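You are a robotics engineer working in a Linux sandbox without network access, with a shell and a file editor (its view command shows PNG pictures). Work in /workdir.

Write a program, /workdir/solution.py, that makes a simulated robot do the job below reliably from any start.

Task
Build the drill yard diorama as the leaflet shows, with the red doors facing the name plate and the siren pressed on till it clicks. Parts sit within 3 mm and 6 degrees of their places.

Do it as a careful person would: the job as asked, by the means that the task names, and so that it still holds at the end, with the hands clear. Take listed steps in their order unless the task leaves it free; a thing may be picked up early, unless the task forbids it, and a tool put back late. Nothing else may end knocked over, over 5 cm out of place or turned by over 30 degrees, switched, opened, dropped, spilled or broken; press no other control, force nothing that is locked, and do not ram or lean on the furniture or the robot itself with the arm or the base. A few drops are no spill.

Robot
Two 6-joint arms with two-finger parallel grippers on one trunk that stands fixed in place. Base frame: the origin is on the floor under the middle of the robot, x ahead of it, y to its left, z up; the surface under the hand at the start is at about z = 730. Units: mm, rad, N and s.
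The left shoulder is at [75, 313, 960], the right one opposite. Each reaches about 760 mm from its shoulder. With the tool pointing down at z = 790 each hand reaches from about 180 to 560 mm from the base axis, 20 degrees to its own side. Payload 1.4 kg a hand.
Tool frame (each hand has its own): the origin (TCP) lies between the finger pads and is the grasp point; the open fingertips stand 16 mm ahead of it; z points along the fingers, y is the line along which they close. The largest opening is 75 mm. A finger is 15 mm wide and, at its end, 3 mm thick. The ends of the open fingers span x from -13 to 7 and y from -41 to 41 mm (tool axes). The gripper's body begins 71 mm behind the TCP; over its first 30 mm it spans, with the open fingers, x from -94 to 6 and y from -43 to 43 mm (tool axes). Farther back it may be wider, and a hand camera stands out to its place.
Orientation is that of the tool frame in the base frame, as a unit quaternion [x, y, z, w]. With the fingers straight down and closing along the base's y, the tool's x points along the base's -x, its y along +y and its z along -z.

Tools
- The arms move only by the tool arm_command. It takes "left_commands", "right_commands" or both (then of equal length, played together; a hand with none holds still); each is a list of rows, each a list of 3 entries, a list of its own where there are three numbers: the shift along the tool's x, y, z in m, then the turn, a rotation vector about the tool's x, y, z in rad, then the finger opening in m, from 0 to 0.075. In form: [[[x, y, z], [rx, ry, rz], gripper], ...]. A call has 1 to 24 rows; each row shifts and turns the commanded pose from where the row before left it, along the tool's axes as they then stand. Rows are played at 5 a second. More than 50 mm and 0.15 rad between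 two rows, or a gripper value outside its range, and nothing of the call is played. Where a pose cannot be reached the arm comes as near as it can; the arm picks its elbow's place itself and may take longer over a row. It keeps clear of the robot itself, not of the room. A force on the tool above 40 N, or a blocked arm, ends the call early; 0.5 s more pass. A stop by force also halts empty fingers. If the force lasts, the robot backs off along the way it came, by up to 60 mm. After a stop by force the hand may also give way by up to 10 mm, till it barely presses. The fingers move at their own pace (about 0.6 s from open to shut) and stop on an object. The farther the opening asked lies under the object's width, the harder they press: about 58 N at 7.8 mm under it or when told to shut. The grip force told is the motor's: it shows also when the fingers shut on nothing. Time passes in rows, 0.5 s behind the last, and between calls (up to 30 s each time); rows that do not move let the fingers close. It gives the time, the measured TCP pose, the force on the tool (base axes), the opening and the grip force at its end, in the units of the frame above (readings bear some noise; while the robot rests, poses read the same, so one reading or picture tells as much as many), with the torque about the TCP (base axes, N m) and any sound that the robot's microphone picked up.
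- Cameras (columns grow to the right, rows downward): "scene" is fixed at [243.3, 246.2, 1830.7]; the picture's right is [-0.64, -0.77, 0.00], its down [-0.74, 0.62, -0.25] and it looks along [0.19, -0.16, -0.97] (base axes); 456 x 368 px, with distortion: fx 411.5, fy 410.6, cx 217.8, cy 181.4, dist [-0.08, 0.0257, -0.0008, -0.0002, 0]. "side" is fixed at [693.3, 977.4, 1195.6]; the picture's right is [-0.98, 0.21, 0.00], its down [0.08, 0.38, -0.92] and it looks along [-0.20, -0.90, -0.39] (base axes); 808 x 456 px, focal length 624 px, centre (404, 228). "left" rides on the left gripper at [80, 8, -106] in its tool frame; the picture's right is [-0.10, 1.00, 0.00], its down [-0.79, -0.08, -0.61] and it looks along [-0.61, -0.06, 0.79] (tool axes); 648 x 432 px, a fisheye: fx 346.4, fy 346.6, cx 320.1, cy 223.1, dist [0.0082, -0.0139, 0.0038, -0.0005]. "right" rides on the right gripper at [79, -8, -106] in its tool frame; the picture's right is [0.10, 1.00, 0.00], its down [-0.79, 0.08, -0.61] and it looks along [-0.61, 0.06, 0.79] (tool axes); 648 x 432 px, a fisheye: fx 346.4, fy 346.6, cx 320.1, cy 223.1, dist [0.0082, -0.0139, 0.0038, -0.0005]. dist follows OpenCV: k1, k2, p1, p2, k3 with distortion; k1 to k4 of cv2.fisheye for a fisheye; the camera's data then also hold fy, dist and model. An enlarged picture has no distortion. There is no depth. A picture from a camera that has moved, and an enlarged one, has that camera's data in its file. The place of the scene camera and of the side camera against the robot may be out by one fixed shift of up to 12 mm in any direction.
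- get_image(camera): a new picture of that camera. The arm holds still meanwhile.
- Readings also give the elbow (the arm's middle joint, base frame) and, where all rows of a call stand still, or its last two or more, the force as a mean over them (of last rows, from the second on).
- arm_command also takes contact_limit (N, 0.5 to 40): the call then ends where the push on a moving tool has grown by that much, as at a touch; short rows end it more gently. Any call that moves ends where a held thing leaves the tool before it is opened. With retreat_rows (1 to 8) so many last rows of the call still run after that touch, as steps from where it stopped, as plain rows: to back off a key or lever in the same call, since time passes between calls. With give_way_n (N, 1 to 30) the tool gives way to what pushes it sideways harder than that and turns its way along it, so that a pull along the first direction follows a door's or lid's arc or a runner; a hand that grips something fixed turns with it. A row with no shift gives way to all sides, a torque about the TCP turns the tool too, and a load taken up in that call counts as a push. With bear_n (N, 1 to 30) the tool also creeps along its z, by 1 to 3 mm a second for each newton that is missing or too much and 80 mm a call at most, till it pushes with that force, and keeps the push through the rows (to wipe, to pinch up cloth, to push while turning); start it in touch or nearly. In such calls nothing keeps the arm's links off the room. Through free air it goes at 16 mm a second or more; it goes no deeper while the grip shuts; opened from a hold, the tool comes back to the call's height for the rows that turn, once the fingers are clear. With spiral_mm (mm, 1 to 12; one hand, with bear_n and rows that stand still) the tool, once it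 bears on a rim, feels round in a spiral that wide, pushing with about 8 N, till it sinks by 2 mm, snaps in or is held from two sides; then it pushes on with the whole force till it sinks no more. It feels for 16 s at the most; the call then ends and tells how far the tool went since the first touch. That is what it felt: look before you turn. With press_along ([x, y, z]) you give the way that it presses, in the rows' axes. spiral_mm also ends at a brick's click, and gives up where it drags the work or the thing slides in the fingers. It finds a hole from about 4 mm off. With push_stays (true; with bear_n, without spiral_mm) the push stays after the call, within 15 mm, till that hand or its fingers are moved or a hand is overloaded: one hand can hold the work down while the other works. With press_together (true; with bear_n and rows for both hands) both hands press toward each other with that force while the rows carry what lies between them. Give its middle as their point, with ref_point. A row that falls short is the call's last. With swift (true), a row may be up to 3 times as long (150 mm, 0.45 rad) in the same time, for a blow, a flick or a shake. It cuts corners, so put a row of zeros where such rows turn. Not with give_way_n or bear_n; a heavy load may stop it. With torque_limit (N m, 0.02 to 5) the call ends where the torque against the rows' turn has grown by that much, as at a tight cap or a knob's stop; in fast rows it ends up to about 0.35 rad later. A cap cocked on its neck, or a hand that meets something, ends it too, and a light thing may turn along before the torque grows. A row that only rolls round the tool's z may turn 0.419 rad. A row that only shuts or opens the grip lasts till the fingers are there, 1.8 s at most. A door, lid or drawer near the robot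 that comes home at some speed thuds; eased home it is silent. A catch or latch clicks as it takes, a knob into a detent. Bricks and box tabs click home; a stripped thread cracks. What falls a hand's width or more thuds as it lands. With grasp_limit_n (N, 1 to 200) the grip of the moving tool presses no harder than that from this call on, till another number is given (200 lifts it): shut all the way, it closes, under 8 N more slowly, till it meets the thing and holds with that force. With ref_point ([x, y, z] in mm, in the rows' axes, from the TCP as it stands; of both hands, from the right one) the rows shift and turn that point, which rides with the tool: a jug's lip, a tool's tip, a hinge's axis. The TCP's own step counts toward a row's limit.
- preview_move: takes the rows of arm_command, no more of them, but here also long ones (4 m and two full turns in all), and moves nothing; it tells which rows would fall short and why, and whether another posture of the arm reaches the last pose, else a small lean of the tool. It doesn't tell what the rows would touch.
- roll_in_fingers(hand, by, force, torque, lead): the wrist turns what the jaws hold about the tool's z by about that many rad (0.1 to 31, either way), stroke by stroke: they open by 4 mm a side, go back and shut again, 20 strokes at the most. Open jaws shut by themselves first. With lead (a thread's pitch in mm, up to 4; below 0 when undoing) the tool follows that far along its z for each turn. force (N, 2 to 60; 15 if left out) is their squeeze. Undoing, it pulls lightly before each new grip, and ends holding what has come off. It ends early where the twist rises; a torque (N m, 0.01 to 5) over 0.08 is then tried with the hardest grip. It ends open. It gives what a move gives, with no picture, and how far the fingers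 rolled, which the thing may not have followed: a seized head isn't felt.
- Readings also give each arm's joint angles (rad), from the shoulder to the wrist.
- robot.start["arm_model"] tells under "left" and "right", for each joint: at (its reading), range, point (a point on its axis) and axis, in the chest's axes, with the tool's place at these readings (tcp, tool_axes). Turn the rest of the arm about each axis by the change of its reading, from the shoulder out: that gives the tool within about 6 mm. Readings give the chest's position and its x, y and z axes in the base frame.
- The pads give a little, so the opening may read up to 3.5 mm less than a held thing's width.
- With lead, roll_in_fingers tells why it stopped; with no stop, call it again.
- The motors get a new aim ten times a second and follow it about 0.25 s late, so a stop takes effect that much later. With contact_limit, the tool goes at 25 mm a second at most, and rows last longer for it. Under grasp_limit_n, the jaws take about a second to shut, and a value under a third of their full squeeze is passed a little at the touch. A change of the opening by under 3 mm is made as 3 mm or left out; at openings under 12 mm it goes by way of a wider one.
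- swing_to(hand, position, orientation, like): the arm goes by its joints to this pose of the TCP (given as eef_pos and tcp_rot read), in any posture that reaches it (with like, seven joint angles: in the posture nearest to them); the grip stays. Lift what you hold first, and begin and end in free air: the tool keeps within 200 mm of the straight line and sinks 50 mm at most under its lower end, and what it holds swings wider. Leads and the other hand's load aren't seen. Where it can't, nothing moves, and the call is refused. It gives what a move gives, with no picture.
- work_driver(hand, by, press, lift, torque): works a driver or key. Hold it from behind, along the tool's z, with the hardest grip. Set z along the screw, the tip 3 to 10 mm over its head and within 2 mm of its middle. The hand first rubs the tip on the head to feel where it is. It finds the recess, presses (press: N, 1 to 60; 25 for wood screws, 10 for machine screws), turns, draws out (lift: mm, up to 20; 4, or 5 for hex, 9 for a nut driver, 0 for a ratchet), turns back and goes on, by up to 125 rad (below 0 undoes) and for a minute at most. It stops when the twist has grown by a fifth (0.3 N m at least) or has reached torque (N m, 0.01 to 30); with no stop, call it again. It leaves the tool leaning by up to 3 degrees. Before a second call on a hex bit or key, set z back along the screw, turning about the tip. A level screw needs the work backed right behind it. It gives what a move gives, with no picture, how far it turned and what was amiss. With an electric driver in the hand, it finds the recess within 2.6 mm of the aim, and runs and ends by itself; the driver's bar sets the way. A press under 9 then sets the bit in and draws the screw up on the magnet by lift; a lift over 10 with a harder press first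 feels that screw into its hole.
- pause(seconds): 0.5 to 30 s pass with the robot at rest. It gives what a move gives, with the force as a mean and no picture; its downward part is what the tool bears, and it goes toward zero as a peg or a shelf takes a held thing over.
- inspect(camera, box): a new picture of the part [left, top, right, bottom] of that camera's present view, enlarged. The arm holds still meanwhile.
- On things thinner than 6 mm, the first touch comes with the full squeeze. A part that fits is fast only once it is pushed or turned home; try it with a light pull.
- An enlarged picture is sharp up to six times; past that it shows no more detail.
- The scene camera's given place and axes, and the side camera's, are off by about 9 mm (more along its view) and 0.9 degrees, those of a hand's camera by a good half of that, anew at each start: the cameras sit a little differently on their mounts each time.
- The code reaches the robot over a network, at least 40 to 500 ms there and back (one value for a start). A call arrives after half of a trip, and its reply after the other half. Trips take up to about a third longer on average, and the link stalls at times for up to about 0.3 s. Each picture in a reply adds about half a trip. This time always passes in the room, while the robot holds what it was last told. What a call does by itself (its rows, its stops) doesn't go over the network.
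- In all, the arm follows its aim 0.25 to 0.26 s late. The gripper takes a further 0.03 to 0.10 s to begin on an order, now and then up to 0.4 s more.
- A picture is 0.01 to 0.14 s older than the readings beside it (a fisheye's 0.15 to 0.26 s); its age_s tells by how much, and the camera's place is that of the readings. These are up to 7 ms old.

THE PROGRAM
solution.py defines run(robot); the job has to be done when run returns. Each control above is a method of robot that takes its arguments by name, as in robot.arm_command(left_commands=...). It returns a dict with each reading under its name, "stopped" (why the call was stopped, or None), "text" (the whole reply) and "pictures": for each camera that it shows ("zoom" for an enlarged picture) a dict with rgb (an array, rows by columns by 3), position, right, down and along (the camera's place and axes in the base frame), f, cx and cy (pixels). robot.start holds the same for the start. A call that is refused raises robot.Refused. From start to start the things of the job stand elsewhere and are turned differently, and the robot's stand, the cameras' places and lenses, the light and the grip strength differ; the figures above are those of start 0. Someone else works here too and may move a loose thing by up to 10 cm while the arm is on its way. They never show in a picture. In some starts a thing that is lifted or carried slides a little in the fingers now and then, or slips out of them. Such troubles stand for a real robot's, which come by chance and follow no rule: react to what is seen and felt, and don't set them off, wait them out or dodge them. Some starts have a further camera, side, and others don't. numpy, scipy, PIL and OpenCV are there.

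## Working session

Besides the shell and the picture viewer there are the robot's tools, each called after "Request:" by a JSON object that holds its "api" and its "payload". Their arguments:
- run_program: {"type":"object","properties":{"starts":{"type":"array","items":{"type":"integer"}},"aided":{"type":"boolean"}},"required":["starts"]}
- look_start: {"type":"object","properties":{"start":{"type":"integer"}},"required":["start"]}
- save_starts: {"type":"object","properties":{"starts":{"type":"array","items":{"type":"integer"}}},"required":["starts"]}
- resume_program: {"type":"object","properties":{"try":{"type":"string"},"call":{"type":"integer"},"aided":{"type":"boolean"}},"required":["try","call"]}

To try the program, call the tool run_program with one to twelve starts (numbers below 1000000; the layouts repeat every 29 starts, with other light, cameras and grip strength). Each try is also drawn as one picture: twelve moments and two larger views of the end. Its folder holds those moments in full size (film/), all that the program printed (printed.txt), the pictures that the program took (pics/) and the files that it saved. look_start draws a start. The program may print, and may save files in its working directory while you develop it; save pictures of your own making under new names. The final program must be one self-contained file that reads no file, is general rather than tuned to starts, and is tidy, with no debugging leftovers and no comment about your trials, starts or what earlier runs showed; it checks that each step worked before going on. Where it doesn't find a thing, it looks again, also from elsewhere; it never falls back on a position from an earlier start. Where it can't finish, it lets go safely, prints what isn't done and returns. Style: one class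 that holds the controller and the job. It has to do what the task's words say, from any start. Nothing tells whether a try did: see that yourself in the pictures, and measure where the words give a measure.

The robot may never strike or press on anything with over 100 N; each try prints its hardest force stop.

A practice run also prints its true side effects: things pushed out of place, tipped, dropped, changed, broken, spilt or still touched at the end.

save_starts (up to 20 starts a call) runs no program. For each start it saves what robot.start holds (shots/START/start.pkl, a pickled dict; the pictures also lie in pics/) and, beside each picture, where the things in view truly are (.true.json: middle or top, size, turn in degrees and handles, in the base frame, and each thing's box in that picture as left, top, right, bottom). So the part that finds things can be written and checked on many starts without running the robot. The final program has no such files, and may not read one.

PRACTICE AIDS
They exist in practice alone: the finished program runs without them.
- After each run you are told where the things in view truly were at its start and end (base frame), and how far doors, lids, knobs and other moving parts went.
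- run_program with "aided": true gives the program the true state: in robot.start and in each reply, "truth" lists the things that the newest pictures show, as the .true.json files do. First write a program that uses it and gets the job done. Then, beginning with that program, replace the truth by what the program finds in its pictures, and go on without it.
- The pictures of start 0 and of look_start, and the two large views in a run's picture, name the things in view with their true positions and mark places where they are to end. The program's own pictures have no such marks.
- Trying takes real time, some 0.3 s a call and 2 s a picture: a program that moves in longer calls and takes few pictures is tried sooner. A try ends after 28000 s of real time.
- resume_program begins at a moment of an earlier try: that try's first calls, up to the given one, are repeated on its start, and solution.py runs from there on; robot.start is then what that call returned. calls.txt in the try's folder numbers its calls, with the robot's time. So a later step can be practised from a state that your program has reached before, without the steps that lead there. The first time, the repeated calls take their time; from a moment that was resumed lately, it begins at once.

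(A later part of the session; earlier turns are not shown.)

```bash
cd /workdir; cat src/g_look.py
```

```text
    # ------------------------------------------------------------ looking

    def picture(self, camera, points=None):
        """A new picture, enlarged on the points if there are any."""
        if points is None:
            picture = self.robot.get_image(camera=camera.name)["pictures"][camera.name]
        else:
            camera.lens.T = self.where(camera)
            pixels, size = project(camera.lens, points), np.array(camera.lens.rgb.shape[1::-1])
            half = np.minimum(max(np.ptp(pixels, axis=0).max() / 2, size[0] / 12), size / 2)
            middle = np.clip((pixels.min(0) + pixels.max(0)) / 2, half, size - half)
            picture = self.enlarged(camera, middle, half)
        view, arm = view_of(picture), camera.parent
        if arm:
            joints = joints_for(arm.side, view.T @ inv(camera.mount))
            arm.joints = joints if np.abs(joints - arm.joints).max() < 0.05 else arm.joints
        view.T, view.cast = self.where(camera), camera.lens.cast
        return view

    def enlarged(self, camera, middle, half):
        frame = [int(round(edge)) for edge in (*(middle - half), *(middle + half))]
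        return self.robot.inspect(camera=camera.name, box=frame)["pictures"]["zoom"]

    def around(self, thing, margin):
        low, high = thing.sort.form.low - margin, thing.sort.form.high + margin
        return at(self.where(thing), list(itertools.product(*zip(low, high))))

    def take_in(self, view, camera, node, form, others, least):
        """Fit a node's form in a picture and, if at least so much of it matches, believe the fit."""
        view.T, T = self.where(camera), self.where(node)
        pivot = T[:3, 3]
        slopes = self.slopes(node, pivot) - self.slopes(camera, pivot)
        result = fit(view, [(form, T)], others, pivot, slopes @ self.doubt @ slopes.T + spread(0.02, 0.005))
        good, node.absent = result.match >= least and result.edges >= 12, result.match < 0.13 and result.edges > 40
        if good and node.sort and node.sort.width:
            shown, colours = agreement(view, node.sort, result.motion @ T, others)
            good = shown > 0.08 and colours > 0.4
        if good:
            self.correct(slopes, result.twist, result.information)
            view.T = self.where(camera)
        return good

    def observe(self, view, camera, thing):
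        others = self.scenery(camera, thing)
        good = self.take_in(view, camera, thing, thing.sort.form, others, 0.25)
        if good and thing.sort.key == BRICK:
            self.read_faces(view, thing, others)
        return good

    def look(self, camera, *subjects, points=None):
        """Take a picture and fit what it shows. Returns the picture and, for each subject, whether it is there."""
        view = self.picture(camera, points)
        return view, self.study(view, camera, *subjects)

    def study(self, view, camera, *subjects):
        forms = self.scenery(camera)
        balance(view, forms, next(k for k, (form, _) in enumerate(forms) if form is BOARD.form))
        camera.lens.cast = view.cast
        seen = {}
        resting = [part for part in self.parts if part.known and not part.parent.side]
        for thing in (self.base, self.board, *subjects, *resting):
            if thing.known and id(thing) not in seen and self.in_view(view, thing):
                seen[id(thing)] = bool(self.observe(view, camera, thing))
        for part in resting[::-1]:
            if camera.parent and seen.get(id(part)) is False and self.gone(view, camera, part):
                self.lose(part)
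                self.search(view, camera, part.T[:3, 3], 140)
        return [seen.get(id(subject), False) for subject in subjects]

    def gone(self, view, camera, part):
        """Whether a part's place is in plain view and shows something else."""
        T = self.where(part)
        if any(other.parent is part for other in self.parts) or norm(T[:3, 3] - view.T[:3, 3]) > 10 * part.sort.width + 100:
            return False
        shown, colours = agreement(view, part.sort, T, self.scenery(camera, part))
        return shown > 0.7 and (part.absent or colours < 0.25)

    def in_view(self, view, thing):
        return inside(view, project(view, self.around(thing, 0))).any() or not thing.sort.width

    def read_faces(self, view, part, others):
        """Weigh each wall in view as bare, with a window or with doors, by how red it is."""
        T, eye = self.where(part), view.T[:3, 3]
        half = part.sort.form.high[:2].round()
        across = (-5.5, 5.5) if part.plain is STOREY else (-28, -14, 14, 28)
        for face in (0, 1, 2, 3) if part.plain is STOREY else (0, 2):
            wall = T @ spin(Z, face * np.pi / 2) @ shift(0, -half[1 - face % 2], 0)
            spots = at(wall, [(x + dx, -0.2, z) for x in across for dx in (-2, 0, 2) for z in range(19, 34, 2)])
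            rays, distance = unit(spots - eye), norm(spots - eye)
            facing = (rays @ wall[:3, 1]).mean()
            shown = (cast(others, eye, rays)[0] > distance) & inside(view, project(view, spots), 2)
            if facing > 0.17 and shown.mean() > 0.45:
                red = np.median(seen_tints(view, spots[None, shown], 0.5)[0, :, 1])
                weight = min(1, facing * 25 * view.f[0] / distance.mean() / 14) ** 2
                part.faces[face] += weight * ((np.clip(red, 0.1, 0.9) - np.array([0.51, 0.1, 0.9])) / 0.13).clip(-3, 3) ** 2
        self.identify(part)

    def identify(self, part):
        """Tell a storey's sort, or the side of the doors, if the walls seen so far leave no doubt."""
        bare, window, door = part.faces.T
        if part.plain is SHELL:
            options = [(door[k] + bare[2 - k], HOUSE, k) for k in (0, 2)]
        elif part.plain is STOREY:
            options = [(bare.sum() - bare[k] + door[k], GROUND, k) for k in range(4)] + [(window.sum(), WINDOW, 0)]
        else:
            return
        (least, sort, face), second = sorted(options, key=lambda option: option[0])[:2]
        if second[0] - least > 6:
            part.sort, part.T = sort, part.T @ spin(Z, face * np.pi / 2)
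            part.faces = np.roll(part.faces, -face, 0)

    def vantages(self, arm, target, distances):
        """Free postures that have a point in the hand camera's view, and what each costs."""
        poses = [shift(target) @ spin(Z, yaw * DEG) @ spin(Y, -lean * DEG) @ DOWN @ shift(aside, 0, -distance)
                 for yaw in range(-165, 180, 15) for lean in (-15, 0, 15, 30) for aside in (0, 70) for distance in distances]
        postures = joints_for(arm.side, np.array(poses))
        costs = strain(postures - self.offsets(arm))
        postures, costs = postures[costs < 1], costs[costs < 1]
        free = self.gaps(arm, postures, hand_balls(75, 75), self.obstacles()) > 38
        return postures[free], costs[free] + 0.1 * np.abs(postures[free] - self.posture(arm)).max(1)

    def walk_round(self, part):
        """Look at the walls of a part that have not been seen yet."""
        T = self.where(part)
        middle, options = at(T, part.sort.middle), []
        normals = np.array([(T @ spin(Z, face * np.pi / 2))[:3, 1] for face in range(4)])
        unseen = np.exp(-np.ptp(part.faces, axis=1) / 4) * ((1, 1, 1, 1) if part.sort is STOREY else (1, 0, 1, 0))
        for arm in self.arms:
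            postures, costs = self.vantages(arm, middle, (110, 170))
            eyes = at(tool_at(arm.side, postures), arm.camera.T[:3, 3])
            facing = unit(middle - 28 * normals - eyes[:, None])[..., None, :] @ normals[..., None]
            clear = np.array([cast(self.scenery(self.scene, part), middle, unit(eye - middle)[None])[2][0] < 0 for eye in eyes])
            gains = np.clip((facing[..., 0, 0] - 0.17) / 0.25, 0, 1) @ unseen * clear
            options += [(gain - 0.3 * cost + 0.05 * np.random.random(), arm, posture)
                        for gain, cost, posture in zip(gains, costs, postures)]
        if not options:
            raise RuntimeError(f"no hand gets near the {part.sort.name}")
        _, arm, posture = max(options, key=lambda option: option[0])
        self.travel(arm, posture, 75)
        self.check(arm, part)

    def check(self, arm, part):
        """Look closely at a loose part, and write it off if it is not there."""
        self.loosen(part, 3, 4)
        believed = self.where(part)
        if not self.look(arm.camera, part)[1][0]:
            if close(believed, self.where(part), 5, 5):
                self.lose(part)
            raise RuntimeError(f"the {part.sort.name} is not where it was")
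        if part.sort is BUTT or part.sort is SIREN:
            self.reconsider(arm.camera, part)

    def reconsider(self, camera, part):
        """A small round part looks much the same however it lies, so try all its ways in an enlarged picture."""
        view, sort, T = self.picture(camera, self.around(part, 18)), part.sort, self.where(part)
        ways = [way for rest in sort.rests
                for _, way in guesses(view, sort, rest, self.level_at(at(T, sort.middle)), 8, self.ground())]
        ways += [way @ about(sort.middle, np.r_[0, 0, 0, np.pi * X]) for way in (T, *ways) if abs(way[2, 2]) < 0.5]
        others = self.scenery(camera, part)
        score, way = max((self.rate(view, sort, way, others) for way in ways), key=lambda pair: pair[0])
        if score > 1.05 * self.rate(view, sort, T, others)[0] and way[:3, 2] @ T[:3, 2] < 0.9:
            self.move_node(part, way, spread(2, 3), self.board)
        self.observe(view, camera, part)

    def lose(self, part):
        part.T = self.where(part)
        part.known, part.parent, part.hints, part.sought = False, None, [part.T], 0
        part.sort, part.faces = part.plain, np.zeros((4, 3))
        for arm in self.arms:
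            if arm.load is part:
                arm.load = None
        for step in self.steps:
            if step.part is part or step.below and not step.below.part:
                step.part = None

    def ground(self):
        return [(thing.sort.form, self.where(thing)) for thing in (self.table, self.board, self.base)]

    def level_at(self, point):
        """The point on the table, the board or the base that lies over or under a point."""
        top = np.r_[point[:2], TABLE_Z + 100]
        return top - Z * min(cast(self.ground(), top, -Z[None])[0][0], 100)

    def rate(self, view, sort, T, others):
        """Fit a guess. Returns how well it then explains the picture, and the pose."""
        result = fit(view, [(sort.form, T)], others, T[:3, 3], spread((3, 3, 4), (6, 6, 7)), 160)
        shown, colours = agreement(view, sort, result.motion @ T, others)
        return result.match * colours**2 * min(1, shown / 0.6), result.motion @ T

    def search(self, view, camera, centre, half):
        """Find missing parts in a picture, within so far of a centre."""
        ground = self.ground()
        for ways, least in ((slice(0, 1), 0.33), (slice(None), 0.24)):
            missing, others = [part for part in self.parts if not part.known], self.scenery(camera)
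            known = [(form, T) for form, T in others if not any(form is flat for flat, _ in ground)]
            found = []
            for sort in {id(part.sort): part.sort for part in missing}.values():
                poses = [T for part in missing if part.sort is sort for T in part.hints]
                level = np.r_[centre[:2], TABLE_Z + BOARD_HEIGHT + sort.middle[2]]
                for spot in patches(view, sort, level, half, known, 4 + 4 * (sort.key in (BRICK, STONE))):
                    for rest in sort.rests[ways]:
                        drawn = guesses(view, sort, rest, self.level_at(spot), max(0.7 * sort.radius, 12), ground)
                        poses += [T for score, T in drawn if score > 0.3]
                found += [(*self.rate(view, sort, T, others), sort) for T in poses]
            for score, T, sort in sorted(found, key=lambda item: -item[0]):
                part = next((part for part in missing if part.sort is sort and not part.known), None)
                core = at(T, sort.skin * 0.7 + sort.middle * 0.3)[None]
                if part and score > least and gap_to(self.obstacles(self.board, self.table, self.base), core)[0] > 0:
                    self.move_node(part, T, spread(3, 4), self.board)
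                    self.observe(view, camera, part)

    def find_base(self, camera):
        """Find the base; the board under it lies where the base stood at first."""
        view, first = self.picture(camera), not self.board.known
        board = shift(460, 0, TABLE_Z) @ spin(Z, -np.pi / 2) if first else self.where(self.board)
        prior = spread(10, (3, 3, 6)) if camera.parent else spread((8, 8, 3), (0.5, 0.5, 6))
        fits = [(fit(view, [(BASE.form, T)], self.scenery(camera), T[:3, 3], prior), T) for _, T in
                guesses(view, BASE, BASE.rests[0], at(board, Z * BOARD_HEIGHT), (200, 300), [(BOARD.form, board)], 5)]
        result, T = max(fits, key=lambda pair: pair[0].match)
        T = result.motion @ T
        T = shift(*T[:2, 3], board[2, 3]) @ spin(Z, np.arctan2(T[1, 0], T[0, 0]))
        if first:
            self.move_node(self.board, T, spread((25, 25, 5), (0.1, 0.1, 2)))
        mm, degrees = (1.5, 0.4) if first else (8, 2)
        self.move_node(self.base, T @ shift(0, 0, BOARD_HEIGHT), spread((mm, mm, 0.1), (0.03, 0.03, degrees)), self.board)
        self.table.known = True
        self.base.known = self.look(camera, self.base, points=None if camera.parent else self.around(self.base, 70))[1][0]
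        self.board.known = self.table.known = self.base.known or not first

    def find_leaflet(self, view, camera):
        """The leaflet is in the arms' way, and its pictures must not be taken for parts."""
        starts = [self.where(self.board) @ shift(x, 0, 0) @ LEAFLET_SITE for x in range(-120, 121, 60)]
        others, prior = self.scenery(camera, self.leaflet), spread((12, 35, 2), (0.1, 1, 6))
        result, T = max(((fit(view, [(LEAFLET.form, T)], others, T[:3, 3], prior), T) for T in starts),
                        key=lambda pair: pair[0].match * min(pair[0].edges, 100))
        if result.match > 0.35:
            self.move_node(self.leaflet, result.motion @ T, spread(5, 1), self.board)

    def overview(self):
        """Search the whole workplace as the scene camera sees it, joined from enlarged pictures."""
        for arm in self.arms:
            self.park(arm)
        whole = self.picture(self.scene)
        size = np.array(whole.rgb.shape[1::-1])
        area = at(self.where(self.board), level_grid(Z * 30, WORKPLACE, 30).reshape(-1, 3))
        pixels = project(whole, area)
        pixels = pixels[inside(whole, pixels)]
        half = size / 2 / np.clip(0.9 * norm(area - whole.T[:3, 3]).mean() / whole.f[0], 1, 6)
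        counts = np.ceil(np.ptp(pixels, axis=0) / (1.9 * half)).astype(int)
        middles = [(pixels.min(0) + pixels.max(0)) / 2 + (np.array(index) - (counts - 1) / 2) * 1.9 * half
                   for index in np.ndindex(*counts)]
        view = mosaic(whole, [view_of(self.enlarged(self.scene, np.clip(middle, half, size - half), half))
                              for middle in middles if (abs(pixels - middle) < half * 0.85).all(1).any()])
        self.study(view, self.scene)
        if not self.leaflet.known:
            self.find_leaflet(view, self.scene)
        self.search(view, self.scene, self.where(self.board)[:3, 3], abs(self.where(self.board)[:2, :2]) @ WORKPLACE)

    def calibrate(self, arm):
        """Find the hand's camera by the fingers, and the joints' offsets by the base from three sides."""
        target, taken = at(self.where(self.base), (-70 * arm.side, 0, BASE_HEIGHT)), []
        for _ in range(3):
            postures, costs = self.vantages(arm, target, (130, 190))
            if not len(postures):
                return
            spans = [norm((postures - other) * (3, 2, 2, 2, 2, 1)) for other in taken]
            taken.append(postures[((np.min(spans, 0) if taken else abs(postures[:, 5])) - 2 * costs).argmax()])
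            self.travel(arm, taken[-1], 75)
            view = self.picture(arm.camera)
            self.take_in(view, arm.camera, arm, fingers(round(arm.width)), self.scenery(self.scene), 0.25)
            self.study(view, arm.camera)
            self.search(view, arm.camera, target, 260)

    def seek_base(self):
        """Look for the base from above and, if the arms hide it there, with their own cameras."""
        for arm in self.arms:
            self.park(arm)
        self.find_base(self.scene)
        for arm in self.arms:
            if not self.base.known:
                self.travel(arm, joints_for(arm.side, shift(320, 50 + 90 * arm.side, 1000) @ DOWN))
                self.find_base(arm.camera)
                self.park(arm)
        if not self.base.known:
            raise RuntimeError("the base is not to be seen")

    def survey(self):
        for post, site in zip(self.parts[-2:], HOLDER_SITES):
            post.hints = [self.where(self.board) @ shift(*site, BOARD_HEIGHT)]
        self.overview()
        for arm in self.arms:
            self.calibrate(arm)
        self.surveyed = True

    def seek(self, part):
        """Look for a missing part where it was last, then from above, then all over the workplace."""
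        part.sought += 1
        spots = [T[:3, 3] for T in part.hints] + [None]
        spots += list(at(self.where(self.board), [(x, y, 20) for x in (330, -330, 120, -120) for y in (-110, 110)]))
        for spot in spots:
            if part.known:
                return
            if spot is None:
                self.overview()
                continue
            spot, options = self.level_at(spot), []
            for arm in self.arms:
                postures, costs = self.vantages(arm, spot, (170, 230))
                steep = (tool_at(arm.side, postures) @ arm.camera.T)[:, 2, 2]
                options += [(cost, arm, posture) for cost, posture in zip(costs + 2 * steep, postures)]
            if options:
                _, arm, posture = min(options, key=lambda option: option[0])
                self.travel(arm, posture, 75)
                self.search(self.look(arm.camera)[0], arm.camera, spot, 220)
```

```bash
cd /workdir; cat src/h_plan.py src/i_hands.py src/j_job.py src/z_run.py; cat dev/tail_dev.py dev/opt.py build.sh
```

```text
    # ------------------------------------------------------------ planning

    def costs_at(self, arm, part, places, grasps, least=1.2):
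        """What each grasp costs at each place, in each of the part's like turns; infinite where it cannot be made."""
        tools = places[:, None, None] @ part.sort.turns[:, None] @ grasps
        size, tools = tools.shape[:3], tools.reshape(-1, 4, 4)
        costs = np.where(tools[:, 2, 2] < 0.1, 1.5 * (1 + tools[:, 2, 2]), np.inf)
        still = np.eye(4)
        stages = ((still, still), (still, shift(0, 0, -45)), (shift(0, 0, 24), still))
        for lift, back in stages:
            left = np.isfinite(costs)
            costs[left] += 0.4 * strain(joints_for(arm.side, lift @ tools[left] @ back) - self.offsets(arm))
        hand, obstacles = hand_balls(part.sort.width, opening_for(part.sort)), self.obstacles(part)
        for lift, back in stages:
            left = np.isfinite(costs)
            gaps = self.gaps(arm, joints_for(arm.side, lift @ tools[left] @ back), hand, obstacles)
            costs[left] += np.where(gaps > least, 2.5 * np.maximum(1 - gaps / 10, 0) ** 2, np.inf)
        return costs.reshape(size)

    def free_spots(self, part):
        """Points on the board, well apart, with room for a part."""
        sort, board = part.sort, self.where(self.board)
        spots = at(board, [(x, y, BOARD_HEIGHT) for x in range(-330, 331, 15) for y in range(-120, 121, 15)])
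        room = gap_to(self.obstacles(part, self.board, self.table), spots[:, None] + Z * 15, most=200)
        edge = (BOARD.form.high[:2] - abs(at(inv(board), spots)[:, :2])).min(1)
        holder = norm(spots[:, :2] - at(board, (*np.mean(HOLDER_SITES, 0), 0))[:2]) - 50
        reach = norm(sort.form.high[:2])
        merit = np.minimum(np.minimum(room, holder) - reach, 45) - 0.03 * norm(spots[:, :2] - (330, 0))
        merit[(np.minimum(room, holder) < reach + 8) | (edge < 0.7 * reach + 4)] = -np.inf
        chosen = []
        while len(chosen) < 10 and np.isfinite(merit.max()):
            chosen.append(spots[merit.argmax()])
            merit[norm(spots - chosen[-1]) < 65] = -np.inf
        return chosen

    def stations(self, part):
        """Poses in which a part can be set down to be taken anew; a post stands safely only in a socket."""
        sort = part.sort
        if sort is POST:
            return [self.seat(step) for step in self.steps if step.sort is POST and not step.part]
        upright = self.where(part)[2, 2] > 0.9 and not part.parent.side
        rests = sort.rests[:1] if upright else [T for T in sort.rests if abs(T[2, 2]) < 0.1 or T[2, 2] > 0.9]
        return [shift(spot) @ spin(Z, yaw * DEG) @ shift(-at(rest, sort.middle) * (1, 1, 0)) @ rest
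                for spot in self.free_spots(part) for rest in rests
                for yaw in range(0, 360 // len(sort.turns) if rest[2, 2] > 0.9 else 360, 30)]

    def route(self, part, step, staged):
        """The places for a part, its seat first, and what remains to be paid from each place and from each hold."""
        places = np.array([self.seat(step)] + (self.stations(part) if staged else []))
        grasps = grasps_of(part.sort)
        costs = np.array([self.costs_at(arm, part, places, grasps.holds).min(1) for arm in self.arms])
        remaining = np.r_[0, np.full(len(places) - 1, np.inf)]
        for _ in range(4):
            onward = (costs + remaining[:, None]).min(1) + grasps.costs
            remaining[1:] = (costs + onward[:, None]).min((0, 2))[1:] + REGRASP
        return Bag(places=places, remaining=remaining, onward=onward)

    def plan_pick(self, part, step, shunned):
        """The arm, the tool's pose in the part's frame for taking it, and the hold that this gives.

        Ways of taking it that are like the shunned ones, which have been tried, come last.
        """
        grasps = grasps_of(part.sort)
        here = np.array([self.costs_at(arm, part, self.where(part)[None], grasps.takes)[0] for arm in self.arms])
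        tools = self.where(part) @ part.sort.turns[:, None] @ grasps.takes
        for tool in shunned:
            here += 1.5 * np.exp(4 * ((tools * tool)[..., :3, :3].sum((-1, -2)) - 3))
        for staged in (False, True):
            costs = here + grasps.extra + self.route(part, step, staged).onward[:, None, grasps.settled]
            if costs.min() < REGRASP + 2:
                break
        if not np.isfinite(costs.min()):
            raise RuntimeError(f"no hand can take the {part.sort.name} to its place")
        side, way, grasp = np.unravel_index(costs.argmin(), costs.shape)
        way = part.sort.turns[way]
        return self.arms[side], way @ grasps.takes[grasp], way @ grasps.holds[grasps.settled[grasp]]

    def plan_put(self, arm, step):
        """Where the load goes, held as it is: the node that bears it, the pose in that node's frame and the fit."""
        part = arm.load
        for staged in (False, True):
            route = self.route(part, step, True) if staged else Bag(places=self.seat(step)[None], remaining=np.zeros(1))
            costs = self.costs_at(arm, part, route.places, inv(part.T)[None], 0)[..., 0] + route.remaining[:, None]
            if costs.min() < REGRASP + 2:
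                break
        if not np.isfinite(costs.min()):
            raise RuntimeError(f"there is no place for the {part.sort.name}")
        place, way = np.unravel_index(costs.argmin(), costs.shape)
        flat = place and part.sort is not POST
        bearer, depth, play = (self.board, 0, 6) if flat else (self.bearer(step), step.depth, step.play)
        return Bag(bearer=bearer, site=inv(self.where(bearer)) @ route.places[place] @ part.sort.turns[way],
                   depth=depth, play=play)

    def bearer(self, step):
        return step.below.part if step.below else self.base

    def seat(self, step):
        return self.where(self.bearer(step)) @ step.site

    # ------------------------------------------------------------ handling

    def backed(self, part, tool):
        """The tool's pose, in a part's frame, drawn back till the fingertips are clear of the part."""
        return tool @ shift(0, 0, -min(34 - at(inv(tool), part.sort.corners)[:, 2].min(), 65))

    def pick(self, part, step):
        sort = part.sort
        shunned = list(self.tried)
        for _ in range(3):
            arm, take, hold = self.plan_pick(part, step, shunned)
            planned = self.where(part)
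            self.tried = shunned + [planned @ take]
            self.travel(arm, joints_for(arm.side, planned @ self.backed(part, take)), opening_for(sort))
            self.check(arm, part)
            if part.sort is not sort:
                raise RuntimeError(f"that is no {sort.name}")
            if close(planned, self.where(part), 8, 8) and np.isfinite(
                    self.costs_at(arm, part, self.where(part)[None], take[None], 0.5)[0, 0, 0]):
                break
        else:
            raise RuntimeError(f"the {sort.name} is hard to get at")
        self.line(arm, self.where(part) @ self.backed(part, take), shift(0, 0, 1) @ self.where(part) @ take)
        self.loosen(part, 1, 1.5)
        if not self.look(arm.camera, part)[1][0]:
            raise RuntimeError(f"the {sort.name} is not between the fingers")
        for left in (3, 2, 1, 0):
            turns, miss = self.nudge(arm, self.where(arm) @ shift(PINCH), self.where(part) @ take @ shift(PINCH),
                                     (1.2, 1 + take[2, 3] / 30, 2, 2))
            if miss > 12 or miss > 5 and not left:
                raise RuntimeError(f"the fingers do not get round the {sort.name}")
            if miss < 1.6 or not (left and turns.any()):
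                break
            self.follow(arm, self.posture(arm) + turns, pace=8)
        self.grip(arm, 0, grasp_limit_n=CARRYING_GRIP)
        if not -4.5 < arm.width - sort.width < 7:
            raise RuntimeError(f"the fingers have not met the {sort.name}")
        doubt = spread(1.5, 2) if np.allclose(take, hold) else spread(5, 7)
        self.move_node(part, self.where(arm) @ inv(hold), doubt, arm)
        arm.load, part.clicked = part, False
        self.line(arm, shift(0, 0, 24) @ self.where(arm))
        self.see_load(arm)

    def see_load(self, arm, bearer=None, slide=1.0):
        """Find how the load lies in the fingers now, as it may have slid or swung, and where its bearer is."""
        part, beside = arm.load, [self.base, bearer or self.base]
        self.loosen(part, slide * np.array([2.5, 0.6, 2.5]), slide * np.array([2, 5, 2]))
        if part.sort.round:
            _, there = self.look(arm.camera, *beside)
            view, (*_, held) = self.look(arm.camera, *beside, part, points=self.around(part, 16))
        else:
            view, (*there, held) = self.look(arm.camera, *beside, part)
        if not held:
            ways = [self.where(arm) @ about(PINCH, np.r_[0, 0, 0, Y * swing * DEG]) @ part.T for swing in range(-90, 91, 12)]
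            ways += [shift(0, 0, -drop) @ self.where(part) for drop in (6, 12, 18)]
            others = self.scenery(arm.camera, part)
            score, T = max((self.rate(view, part.sort, way, others) for way in ways), key=lambda pair: pair[0])
            if score < 0.16:
                raise RuntimeError(f"the {part.sort.name} is not to be seen in the fingers")
            self.move_node(part, T, spread(2, 3), arm)
            self.observe(view, arm.camera, part)
        if bearer and bearer is not self.board and not (bearer.known and any(there)):
            self.base.known = there[0]
            raise RuntimeError(f"the place for the {part.sort.name} is not to be seen")

    def put(self, arm, step):
        """Set the load into its seat or, if it is not held rightly for that, down on the board."""
        part = arm.load
        for _ in range(3):
            target, planned = self.plan_put(arm, step), part.T
            self.travel(arm, joints_for(arm.side, self.over(target, target.depth + 16) @ inv(part.T)))
            self.see_load(arm, target.bearer)
            if close(planned, part.T, 4, 6):
                break
        for _ in range(6):
            self.aim(arm, target)
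            if self.lower(arm, target):
                return self.release(arm, target.bearer)
        raise RuntimeError(f"the {part.sort.name} does not go into its place")

    def over(self, target, height):
        return shift(0, 0, height) @ self.where(target.bearer) @ target.site

    def aim(self, arm, target):
        """Bring the load to hover where the lifting joint alone will lower it into the mouth of its seat."""
        part = arm.load

        def hover():
            mouth = self.over(target, target.depth)
            way = self.sinking(arm, mouth[:3, 3])[1]
            return shift(-HOVER * way) @ alike(part.sort, mouth, self.where(part)), way

        self.line(arm, hover()[0] @ inv(part.T))
        for left in range(6, -1, -1):
            self.see_load(arm, target.bearer, slide=0.4)
            goal, way = hover()
            turns, miss = self.nudge(arm, self.where(part), goal, (target.play / 3, 2, 1.4, 1.1), way)
            if miss < 2.2 - 0.08 * left or not (left and turns.any()):
                return
            self.follow(arm, self.posture(arm) + turns, pace=8)

    def lower(self, arm, target):
        """Let the load down and, if it has found the mouth, push it home. Returns whether it is home."""
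        part = arm.load
        drop = self.where(part)[2, 3] - self.over(target, target.depth)[2, 3] + 4
        self.follow(arm, self.posture(arm) + drop * self.sinking(arm, self.where(part)[:3, 3])[0], pace=4, free=False)
        for left in (2, 1, 0):
            self.see_load(arm, target.bearer, slide=0.6)
            aside, above, askew = misfit(part.sort, self.where(part), self.over(target, 0))
            if part.sort is SIREN and target.depth and aside < target.play + 0.6 and above < target.depth - 3:
                return self.press(arm)
            if aside < target.play + 0.6 and above < 1.5 and askew < 5:
                return True
            if aside > target.play + 0.3 or not left:
                return False
            goal = alike(part.sort, self.over(target, -2.5), self.where(part))
            turns, _ = self.nudge(arm, self.where(part), goal, (0.8, 0.8, 1.2, 1.5))
            self.follow(arm, self.posture(arm) + turns, pace=4, free=False)

    def press(self, arm):
        """Push the load straight down, harder and harder, till it clicks. It is then fast and not to be lifted."""
        part = arm.load
        self.grip(arm, 0, grasp_limit_n=PRESSING_GRIP)
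        for force in range(7, 44, 3):
            torques = -force * jacobian(arm.side, self.posture(arm), self.where(part)[:3, 3])[2]
            text = self.send(arm, [arm.joints + arm.sag + torques / STIFFNESS] * 2)
            part.clicked = any(sound in text for sound in CLICKS)
            if part.clicked or arm.force[2] > 35:
                break
        return True

    def release(self, arm, bearer):
        part = arm.load
        self.ease(arm)
        T, tool = self.where(part), inv(part.T)
        self.grip(arm, opening_for(part.sort))
        self.move_node(part, T, spread(1.5, 2), bearer)
        arm.load, self.tried = None, []
        self.line(arm, self.where(part) @ self.backed(part, tool))
        self.check(arm, part)

    def withdraw(self, arm):
        """After a setback: write off a load that has gone, and get the hand into free air."""
        if arm.load and arm.width < 3:
            self.lose(arm.load)
        if not arm.load and arm.opening < 30:
            self.grip(arm, min(75, max(arm.width + 20, 35)))
        if np.abs(arm.joints - PARKED[arm.name]).max() > 0.1 and self.where(arm)[2, 3] < TABLE_Z + 280:
            back = joints_for(arm.side, shift(0, 0, 4) @ self.where(arm) @ shift(0, 0, -40))
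            if not arm.load and np.isfinite(strain(back - self.offsets(arm))):
                self.follow(arm, back, 14)
            else:
                self.rise(arm, 25)

    def set_down(self, arm):
        """Give a load up: lay it on a free spot of the board, turned as it is held."""
        part, R = arm.load, pose(self.where(arm.load)[:3, :3])
        places = np.array([shift(spot - Z * at(R, part.sort.corners)[:, 2].min()) @ R for spot in self.free_spots(part)])
        tool = places[self.costs_at(arm, part, places, inv(part.T)[None], 0)[:, 0, 0].argmin()] @ inv(part.T)
        self.travel(arm, joints_for(arm.side, shift(0, 0, 24) @ tool))
        self.line(arm, tool)
        self.release(arm, self.board)

    # ------------------------------------------------------------ the steps

    def candidates(self, step):
        """The parts not yet built in that may be the one for a step, likeliest first."""
        plain = {id(HOUSE): SHELL, id(GROUND): STOREY, id(WINDOW): STOREY}.get(id(step.sort), step.sort)
        parts = [part for part in self.parts
                 if (part.sort is step.sort or part.sort is plain) and not any(part is s.part for s in self.steps)]
        seat = self.seat(step)[:3, 3]
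        return sorted(parts, key=lambda part: (
            not part.known, part.sort is not step.sort,
            -part.faces[:, 1].sum() * (step.sort is GROUND), norm(self.where(part)[:3, 3] - seat)))

    def seated(self, part, step):
        """Tick a step off if the part sits in its place."""
        aside, above, askew = misfit(part.sort, self.where(part), self.seat(step))
        if aside < 2.4 and -4 < above < 2.8 and askew < 4.5 and (step.sort is not SIREN or part.clicked):
            self.move_node(part, alike(part.sort, self.seat(step), self.where(part)),
                           spread((0.4, 0.4, 0.2), (0.2, 0.2, 0.8)), self.bearer(step))
            step.part = part
        return step.part is part

    def advance(self, step):
        """Do the next thing that a step needs."""
        arm = next((arm for arm in self.arms if arm.load), None)
        if arm:
            return self.put(arm, step)
        parts = self.candidates(step)
        if not parts:
            for part in self.parts:
                if part.plain is STOREY and not any(part is s.part for s in self.steps):
                    part.sort, part.faces = STOREY, np.zeros((4, 3))
            raise RuntimeError(f"none of the storeys looks like a {step.sort.name}")
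        part = parts[0]
        lost = next((other for other in self.parts if not other.known and not other.sought), None)
        if part.known and part.sort is step.sort and self.seated(part, step):
            return
        if lost or not part.known:
            if not lost and part.sought > 1:
                raise RuntimeError(f"the {part.sort.name} is nowhere to be seen")
            self.seek(lost or part)
        elif part.sort is not step.sort:
            self.walk_round(part)
        else:
            self.pick(part, step)

    def review(self):
        """Look the whole diorama over from the front, and strike out any step whose part has left its seat."""
        arm, bearers = self.arms[0], [step.below for step in self.steps]
        tops = [step for step in self.steps if not any(step is below for below in bearers)]
        postures, costs = self.vantages(arm, at(self.where(self.base), (0, -40, 70)), (170, 230))
        facing = (tool_at(arm.side, postures) @ arm.camera.T)[:, :3, 2] @ self.where(self.base)[:3, 1]
        self.travel(arm, postures[(costs - 2 * facing).argmin()])
        self.look(arm.camera)
        for step in tops:
            if step.part:
                self.loosen(step.part, 2, 3)
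                self.look(arm.camera, step.part, points=self.around(step.part, 25))
            if step.part:
                part, step.part = step.part, None
                self.seated(part, step)
        self.reviewed = all(step.part for step in self.steps)

    def proceed(self):
        step = next((step for step in self.steps if not step.part), None)
        if not self.base.known:
            self.seek_base()
        elif not self.surveyed:
            self.survey()
        elif step:
            self.advance(step)
        else:
            self.review()

    def attempt(self, action, *arguments):
        """Do something; if it goes wrong, say so and return False."""
        try:
            action(*arguments)
        except (RuntimeError, ValueError, self.robot.Refused) as trouble:
            print(f"Setback: {trouble}")
            return False
        return True

    def build(self):
        setbacks = []
        for _ in range(120):
            done = sum(bool(step.part) for step in self.steps)
            if self.reviewed or len(setbacks) > 24 or setbacks.count(done) > 9:
                break
            if not self.attempt(self.proceed):
                setbacks.append(done)
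                for arm in self.arms:
                    self.attempt(self.withdraw, arm)
        for arm in self.arms:
            if arm.load:
                self.attempt(self.set_down, arm)
            self.attempt(self.park, arm)
        undone = [step.sort.name for step in self.steps if not step.part]
        print(f"Not in place: {', '.join(undone)}." if undone else "The diorama is built.")


def run(robot):
    Builder(robot).build()


def run(robot):
    import sys, time, traceback; sys.path.insert(0,'/workdir/dev')
    import rec
    exec(open('/workdir/dev/trace.py').read(),globals())
    opt={}; exec(open('/workdir/dev/opt.py').read(),globals(),opt)
    t0=time.time(); c0=time.process_time(); r=rec.Rec(robot,opt.get('sim',1200),opt.get('real',4000)); B,say=traced(r); b=B(r)
    try:
        if 'setup' in opt: opt['setup'](b)
        b.build()
    except BaseException: say(traceback.format_exc()); print(traceback.format_exc()[-200:])
    print('done',sum(bool(s.part) for s in b.steps),'real %d cpu %d sim %d'%(time.time()-t0,time.process_time()-c0,r.time))
sim=1300; real=6000
#!/bin/bash
cd /workdir; cat src/[a-y]_*.py ${1:-src/z_run.py} > solution.py; python3 -m py_compile solution.py; wc -l solution.py
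```

```bash
cd /workdir/dev; ls; cat trace.py ed.py st.py show.py tt.py inhand.py rec.py
```

```text
F.json
P.json
__pycache__
bias.py
ed.py
events.py
fing.py
geo.pkl
geo.py
inhand.py
jresp.py
kin.py
lib.py
mont.py
opt.py
ov.py
ovtest.py
par.py
plantest.py
plot.py
rec.py
replay.py
show.py
st.py
t1.py
t10.py
t11.py
t12.py
t13.py
t2.py
t3.py
t4.py
t5.py
t6.py
t7.py
t8.py
t9.py
tail_body.py
tail_collect.py
tail_dev.py
trace.py
tru.py
tt.py
vtest.py
"""Development tracer: exec'd in the solution's namespace."""
import time as _t, traceback as _tb, pickle as _pk
_NAMES={'tower ground storey':'ground storey','tower window storey':'window storey','tower roof deck':'roof deck','model pump house':'pump house','pump house roof':'roof','model water butt':'water butt','model lantern post':'lantern post','model siren':'siren','diorama base':'base'}
def traced(robot,out='trace.txt'):
    np.set_printoptions(precision=1,suppress=True,linewidth=200)
    F=open(out,'w'); D=[0]
    def say(*a): print('%3d %5.0f'%(robot.n,robot.time),' '*D[0],*a,file=F,flush=True)
    def nm(a):
        if isinstance(a,Bag): return a.name if hasattr(a,'name') else a.sort.name if getattr(a,'sort',None) else ''
        return ''
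    class Traced(Builder):
        pass
    def wrap(name,after=None):
        f=getattr(Builder,name)
        def g(s,*a,**k):
            say(name,*[nm(x) for x in a]); D[0]+=1
            try: r=f(s,*a,**k)
            except Exception as e:
                if D[0]==1: say('!!',repr(e),*([_tb.format_exc()] if type(e) is not RuntimeError else []))
                raise
            finally: D[0]-=1
            if after: after(s,r,*a)
            return r
        setattr(Traced,name,g)
    for n in 'seek_base set_down survey seek walk_round pick put aim lower press release withdraw review overview lose reconsider'.split(): wrap(n)
    def tilt(T): return np.arccos(np.clip(-T[2,2],-1,1))/DEG
    wrap('plan_pick',lambda s,r,part,step,_: say('  ->',r[0].name,'at',s.where(part)[:3,3],'pinch',at(r[1],PINCH),'tilt %.0f'%tilt(s.where(part)@r[1]),'askew'*(not np.allclose(r[1],r[2]))))
    wrap('plan_put',lambda s,r,arm,step: say('  ->',r.bearer.sort.name,s.over(r,0)[:3,3],'tilt %.0f'%tilt(s.over(r,0)@inv(arm.load.T))))
    mis0=globals().get('_mis0') or misfit; globals()['_mis0']=mis0
    def mis1(sort,T,seat):
        r=mis0(sort,T,seat)
        if r[0]<30: say('  misfit',twist_between(seat,T)[:3],'%.1fd'%r[2])
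        return r
    globals()['misfit']=mis1
    fits=[]; fit0=globals().get('_fit0') or fit; globals()['_fit0']=fit0
    def fit1(*a,**k):
        r=fit0(*a,**k); fits.append(r); return r
    globals()['fit']=fit1
    line=[]
    def take_in(s,view,camera,node,*a):
        g=Builder.take_in(s,view,camera,node,*a); r=fits[-1]; del fits[:]
        if r.edges>=12 and (node.parent is camera.parent or not g or norm(r.twist[:3])>1.5 or node is s.base or any(node is x for x in s._subj)):
            line.append('%s%s %.2f/%.0f %.1fmm %.1fd'%('' if g else 'NO ',nm(node)[:6],r.match,r.edges,norm(r.twist[:3]),norm(r.twist[3:])/DEG))
        return g
    Traced.take_in=take_in; Traced._subj=()
    def study(s,view,camera,*subj):
        s._subj=subj; del line[:]; r=Builder.study(s,view,camera,*subj); say('see',camera.name,'; '.join(line))
        _pk.dump((robot.n,view.T,view.f,view.c,[(t.sort.name,s.where(t)) for t in s.things()],camera.parent and (s.where(camera.parent),camera.parent.width)),S); S.flush()
        return r
    Traced.study=study; S=open(out+'.pk','wb')
    def nudge(s,arm,now,goal,*a):
        r=Builder.nudge(s,arm,now,goal,*a); t=twist_between(now,goal)
        say('  miss',t[:3],t[3:]/DEG,'%.1f'%r[1],'step',(r[0]*1000).round().astype(int)); return r
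    Traced.nudge=nudge
    def grip(s,arm,o,**k): Builder.grip(s,arm,o,**k); say('grip',o,'->',arm.width)
    Traced.grip=grip
    def send(s,arm,c,**k):
        t=Builder.send(s,arm,c,**k); snd=[l for l in t.split('\n') if 'heard' in l or 'reach' in l or 'short' in l]
        if snd or norm(arm.force)>5: say('  F',arm.force,s.where(arm)[:3,3],*snd)
        return t
    Traced.send=send
    def search(s,*a):
        was=[p.known for p in s.parts]; Builder.search(s,*a)
        new=[(p.sort.name,at(s.where(p),p.sort.middle).round().astype(int).tolist(),round(float(s.where(p)[2,2]),2)) for p,w in zip(s.parts,was) if p.known and not w]
        if new: say('found',*new)
    Traced.search=search
    def seated(s,part,step):
        r=Builder.seated(s,part,step)
        if r: say('SEATED',part.sort.name)
        return r
    kinds={id(v):k for k,v in globals().items() if isinstance(v,Bag)}
    class P(_pk.Pickler):
        def persistent_id(self,o): return kinds.get(id(o))
    def advance(s,step):
        st={k:v for k,v in s.__dict__.items() if k!='robot' and not callable(v)}; P(open('state_%03d.pk'%robot.n,'wb')).dump(st)
        return Builder.advance(s,step)
    Traced.advance=advance
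    Traced.seated=seated
    return Traced,say
def restore(b,path):
    class U(_pk.Unpickler):
        def persistent_load(self,k): return globals()[k]
    b.__dict__.update(U(open(path,'rb')).load())
def sub(p,a,b):
    p='/workdir/src/'+p+'.py'; s=open(p).read(); assert a in s,(p,a); open(p,'w').write(s.replace(a,b))
def cut(p,a,b,new):
    p='/workdir/src/'+p+'.py'; s=open(p).read(); i=s.index(a); j=s.index(b,i) if b else len(s); open(p,'w').write(s[:i]+new+s[j:])
exec(open('/workdir/dev/lib.py').read())
exec('import zlib'+open('/workdir/dev/show.py').read().split("if __name__")[0].split('import zlib')[1])
exec(open('/workdir/dev/trace.py').read())
def state(run,n):
    b=Builder.__new__(Builder); restore(b,'/workdir/runs/%s/state_%03d.pk'%(run,n)); return b
"""show.py RUN n n n ... : pictures of those calls with the filter's belief drawn in."""
from lib import *
import zlib
def stream(d):
    f=open(d+'/log.pk','rb'); n=0
    while True:
        try: b=pickle.load(f)
        except EOFError: return
        yield n,b; n+=1
def calls(d,ns):
    out={}
    for n,b in stream(d):
        if n in ns: out[n]=pickle.loads(zlib.decompress(b))
        if n>=max(ns): break
    return out
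def studies(d):
    f=open(d+'/trace.txt.pk','rb'); S={}
    while True:
        try: s=pickle.load(f); S[s[0]]=s
        except EOFError: return S
KINDS={k.name:k for k in (BASE,BOARD,TABLE,LEAFLET,TRUNK,STOREY,GROUND,WINDOW,HOUSE,ROOF,DECK,SIREN,BUTT,POST)}
if __name__=='__main__':
    d=glob.glob('/workdir/runs/'+sys.argv[1])[0]; opts=[a for a in sys.argv[2:] if '=' in a]; ns=[int(a) for a in sys.argv[2:] if '=' not in a]
    o=dict(a.split('=') for a in opts); C=calls(d,ns); S=studies(d); ims=[]
    for n in ns:
        name,k,r=C[n]; v=view_of(list(r['pictures'].values())[-1])
        if n in S and 'raw' not in o:
            _,T,f,c,things,tool=S[n][:6]; v.T=T
            th=[(KINDS[a].form,b) for a,b in things if a not in('table','trunk')]
            if tool: th.append((fingers(round(tool[1])),tool[0]))
            im=overlay(v,th,up=2)
        else: im=cv2.resize((255*(v.rgb/255.)**.8).astype('u1'),None,fx=2,fy=2,interpolation=cv2.INTER_CUBIC)
        if 'crop' in o:
            a,b,c_,d_=[2*int(x) for x in o['crop'].split(',')]; im=im[b:d_,a:c_]
        ims.append(im)
    cols=int(o.get('cols',2)); mont(ims,'/tmp/s.png',cols=cols,w=int(o.get('w',1500//cols)),labels=ns)
"""tt.py RUN name n n n: truth of a thing at those calls, against the base, with the belief."""
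exec(open('/workdir/dev/lib.py').read())
exec('import zlib'+open('/workdir/dev/show.py').read().split("if __name__")[0].split('import zlib')[1])
d=glob.glob('/workdir/runs/'+sys.argv[1])[0]; ns=[int(a) for a in sys.argv[3:]]; C=calls(d,ns); S=studies(d)
for n in ns:
    tr=C[n][2].get('truth') or []; B=[t for t in tr if t['name']=='diorama base']
    print(n,[(t['centre'],t['yaw'],t['tilt']) for t in tr if sys.argv[2] in t['name']],'base',B and (B[0]['centre'],B[0]['yaw']))
    if n in S:
        th=S[n][4]; b=[T for a,T in th if a=='base'][0]; off=np.array(B[0]['centre'])-at(b,BASE.middle) if B else 0
        print('    belief',[((at(T,KINDS[a].middle)+off).round(1).tolist(),round(np.arctan2(T[1,0],T[0,0])/DEG,1),round(np.arccos(T[2,2])/DEG,1)) for a,T in th if sys.argv[2] in a],'base yaw %.1f'%(np.arctan2(b[1,0],b[0,0])/DEG))
"""inhand.py RUN name from to: believed and true middle of a load in the tool's frame."""
exec(open('/workdir/dev/lib.py').read())
exec('import zlib'+open('/workdir/dev/show.py').read().split("if __name__")[0].split('import zlib')[1])
d=glob.glob('/workdir/runs/'+sys.argv[1])[0]; S=studies(d); ns=[n for n in S if int(sys.argv[3])<=n<=int(sys.argv[4]) and S[n][5]]; C=calls(d,ns); B=None
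for n in ns:
    tr=C[n][2].get('truth') or []; B=[t for t in tr if t['name']=='diorama base'] or B; th=S[n][4]; tool=S[n][5][0]
    if not B: continue
    M=[T for a,T in th if a=='base'][0]@shift(BASE.middle)@spin(Z,-B[0]['yaw']*DEG)@shift(-np.array(B[0]['centre']))
    a,T=min([(a,T) for a,T in th if sys.argv[2] in a],key=lambda x:norm((x[1]-tool)[:3,3])); k=KINDS[a]
    t=min([t for t in tr if NAMES.get(t['name']) is k],key=lambda t:norm(t['centre']-T[:3,3]),default=None)
    print(n,'w %.0f'%S[n][5][1],at(inv(tool)@T,k.middle).round(1),'axis',(inv(tool)@T)[:3,2],'tilt %.0f'%(np.arccos(T[2,2])/DEG),'| true',t and at(inv(tool)@M,t['centre']).round(1),t and t['tilt'])
"""Recording proxy and replay for development."""
import pickle, time, numpy as np, zlib
class Cap(BaseException): pass
class Rec:
    def __init__(s,robot,sim=1200,real=4000):
        s.r=robot; s.start=robot.start; s.Refused=robot.Refused; s.f=open('log.pk','wb'); s.n=0; s.time=0; s.truth={}; s.put(('start',None,robot.start))
        s.sim=sim+s.time; s.real=time.time()+real
    def put(s,x):
        pickle.dump(zlib.compress(pickle.dumps(x),1),s.f); s.f.flush()
        s.time=x[2].get('time',s.time); s.last=x[2]
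    def __getattr__(s,name):
        def call(**k):
            if s.time>s.sim or time.time()>s.real: raise Cap('cap')
            r=getattr(s.r,name)(**k); s.n+=1; s.put((name,k,r)); return r
        return call
def load(d):
    f=open(d+'/log.pk','rb'); L=[]
    while True:
        try: L.append(pickle.loads(zlib.decompress(pickle.load(f))))
        except EOFError: return L
```

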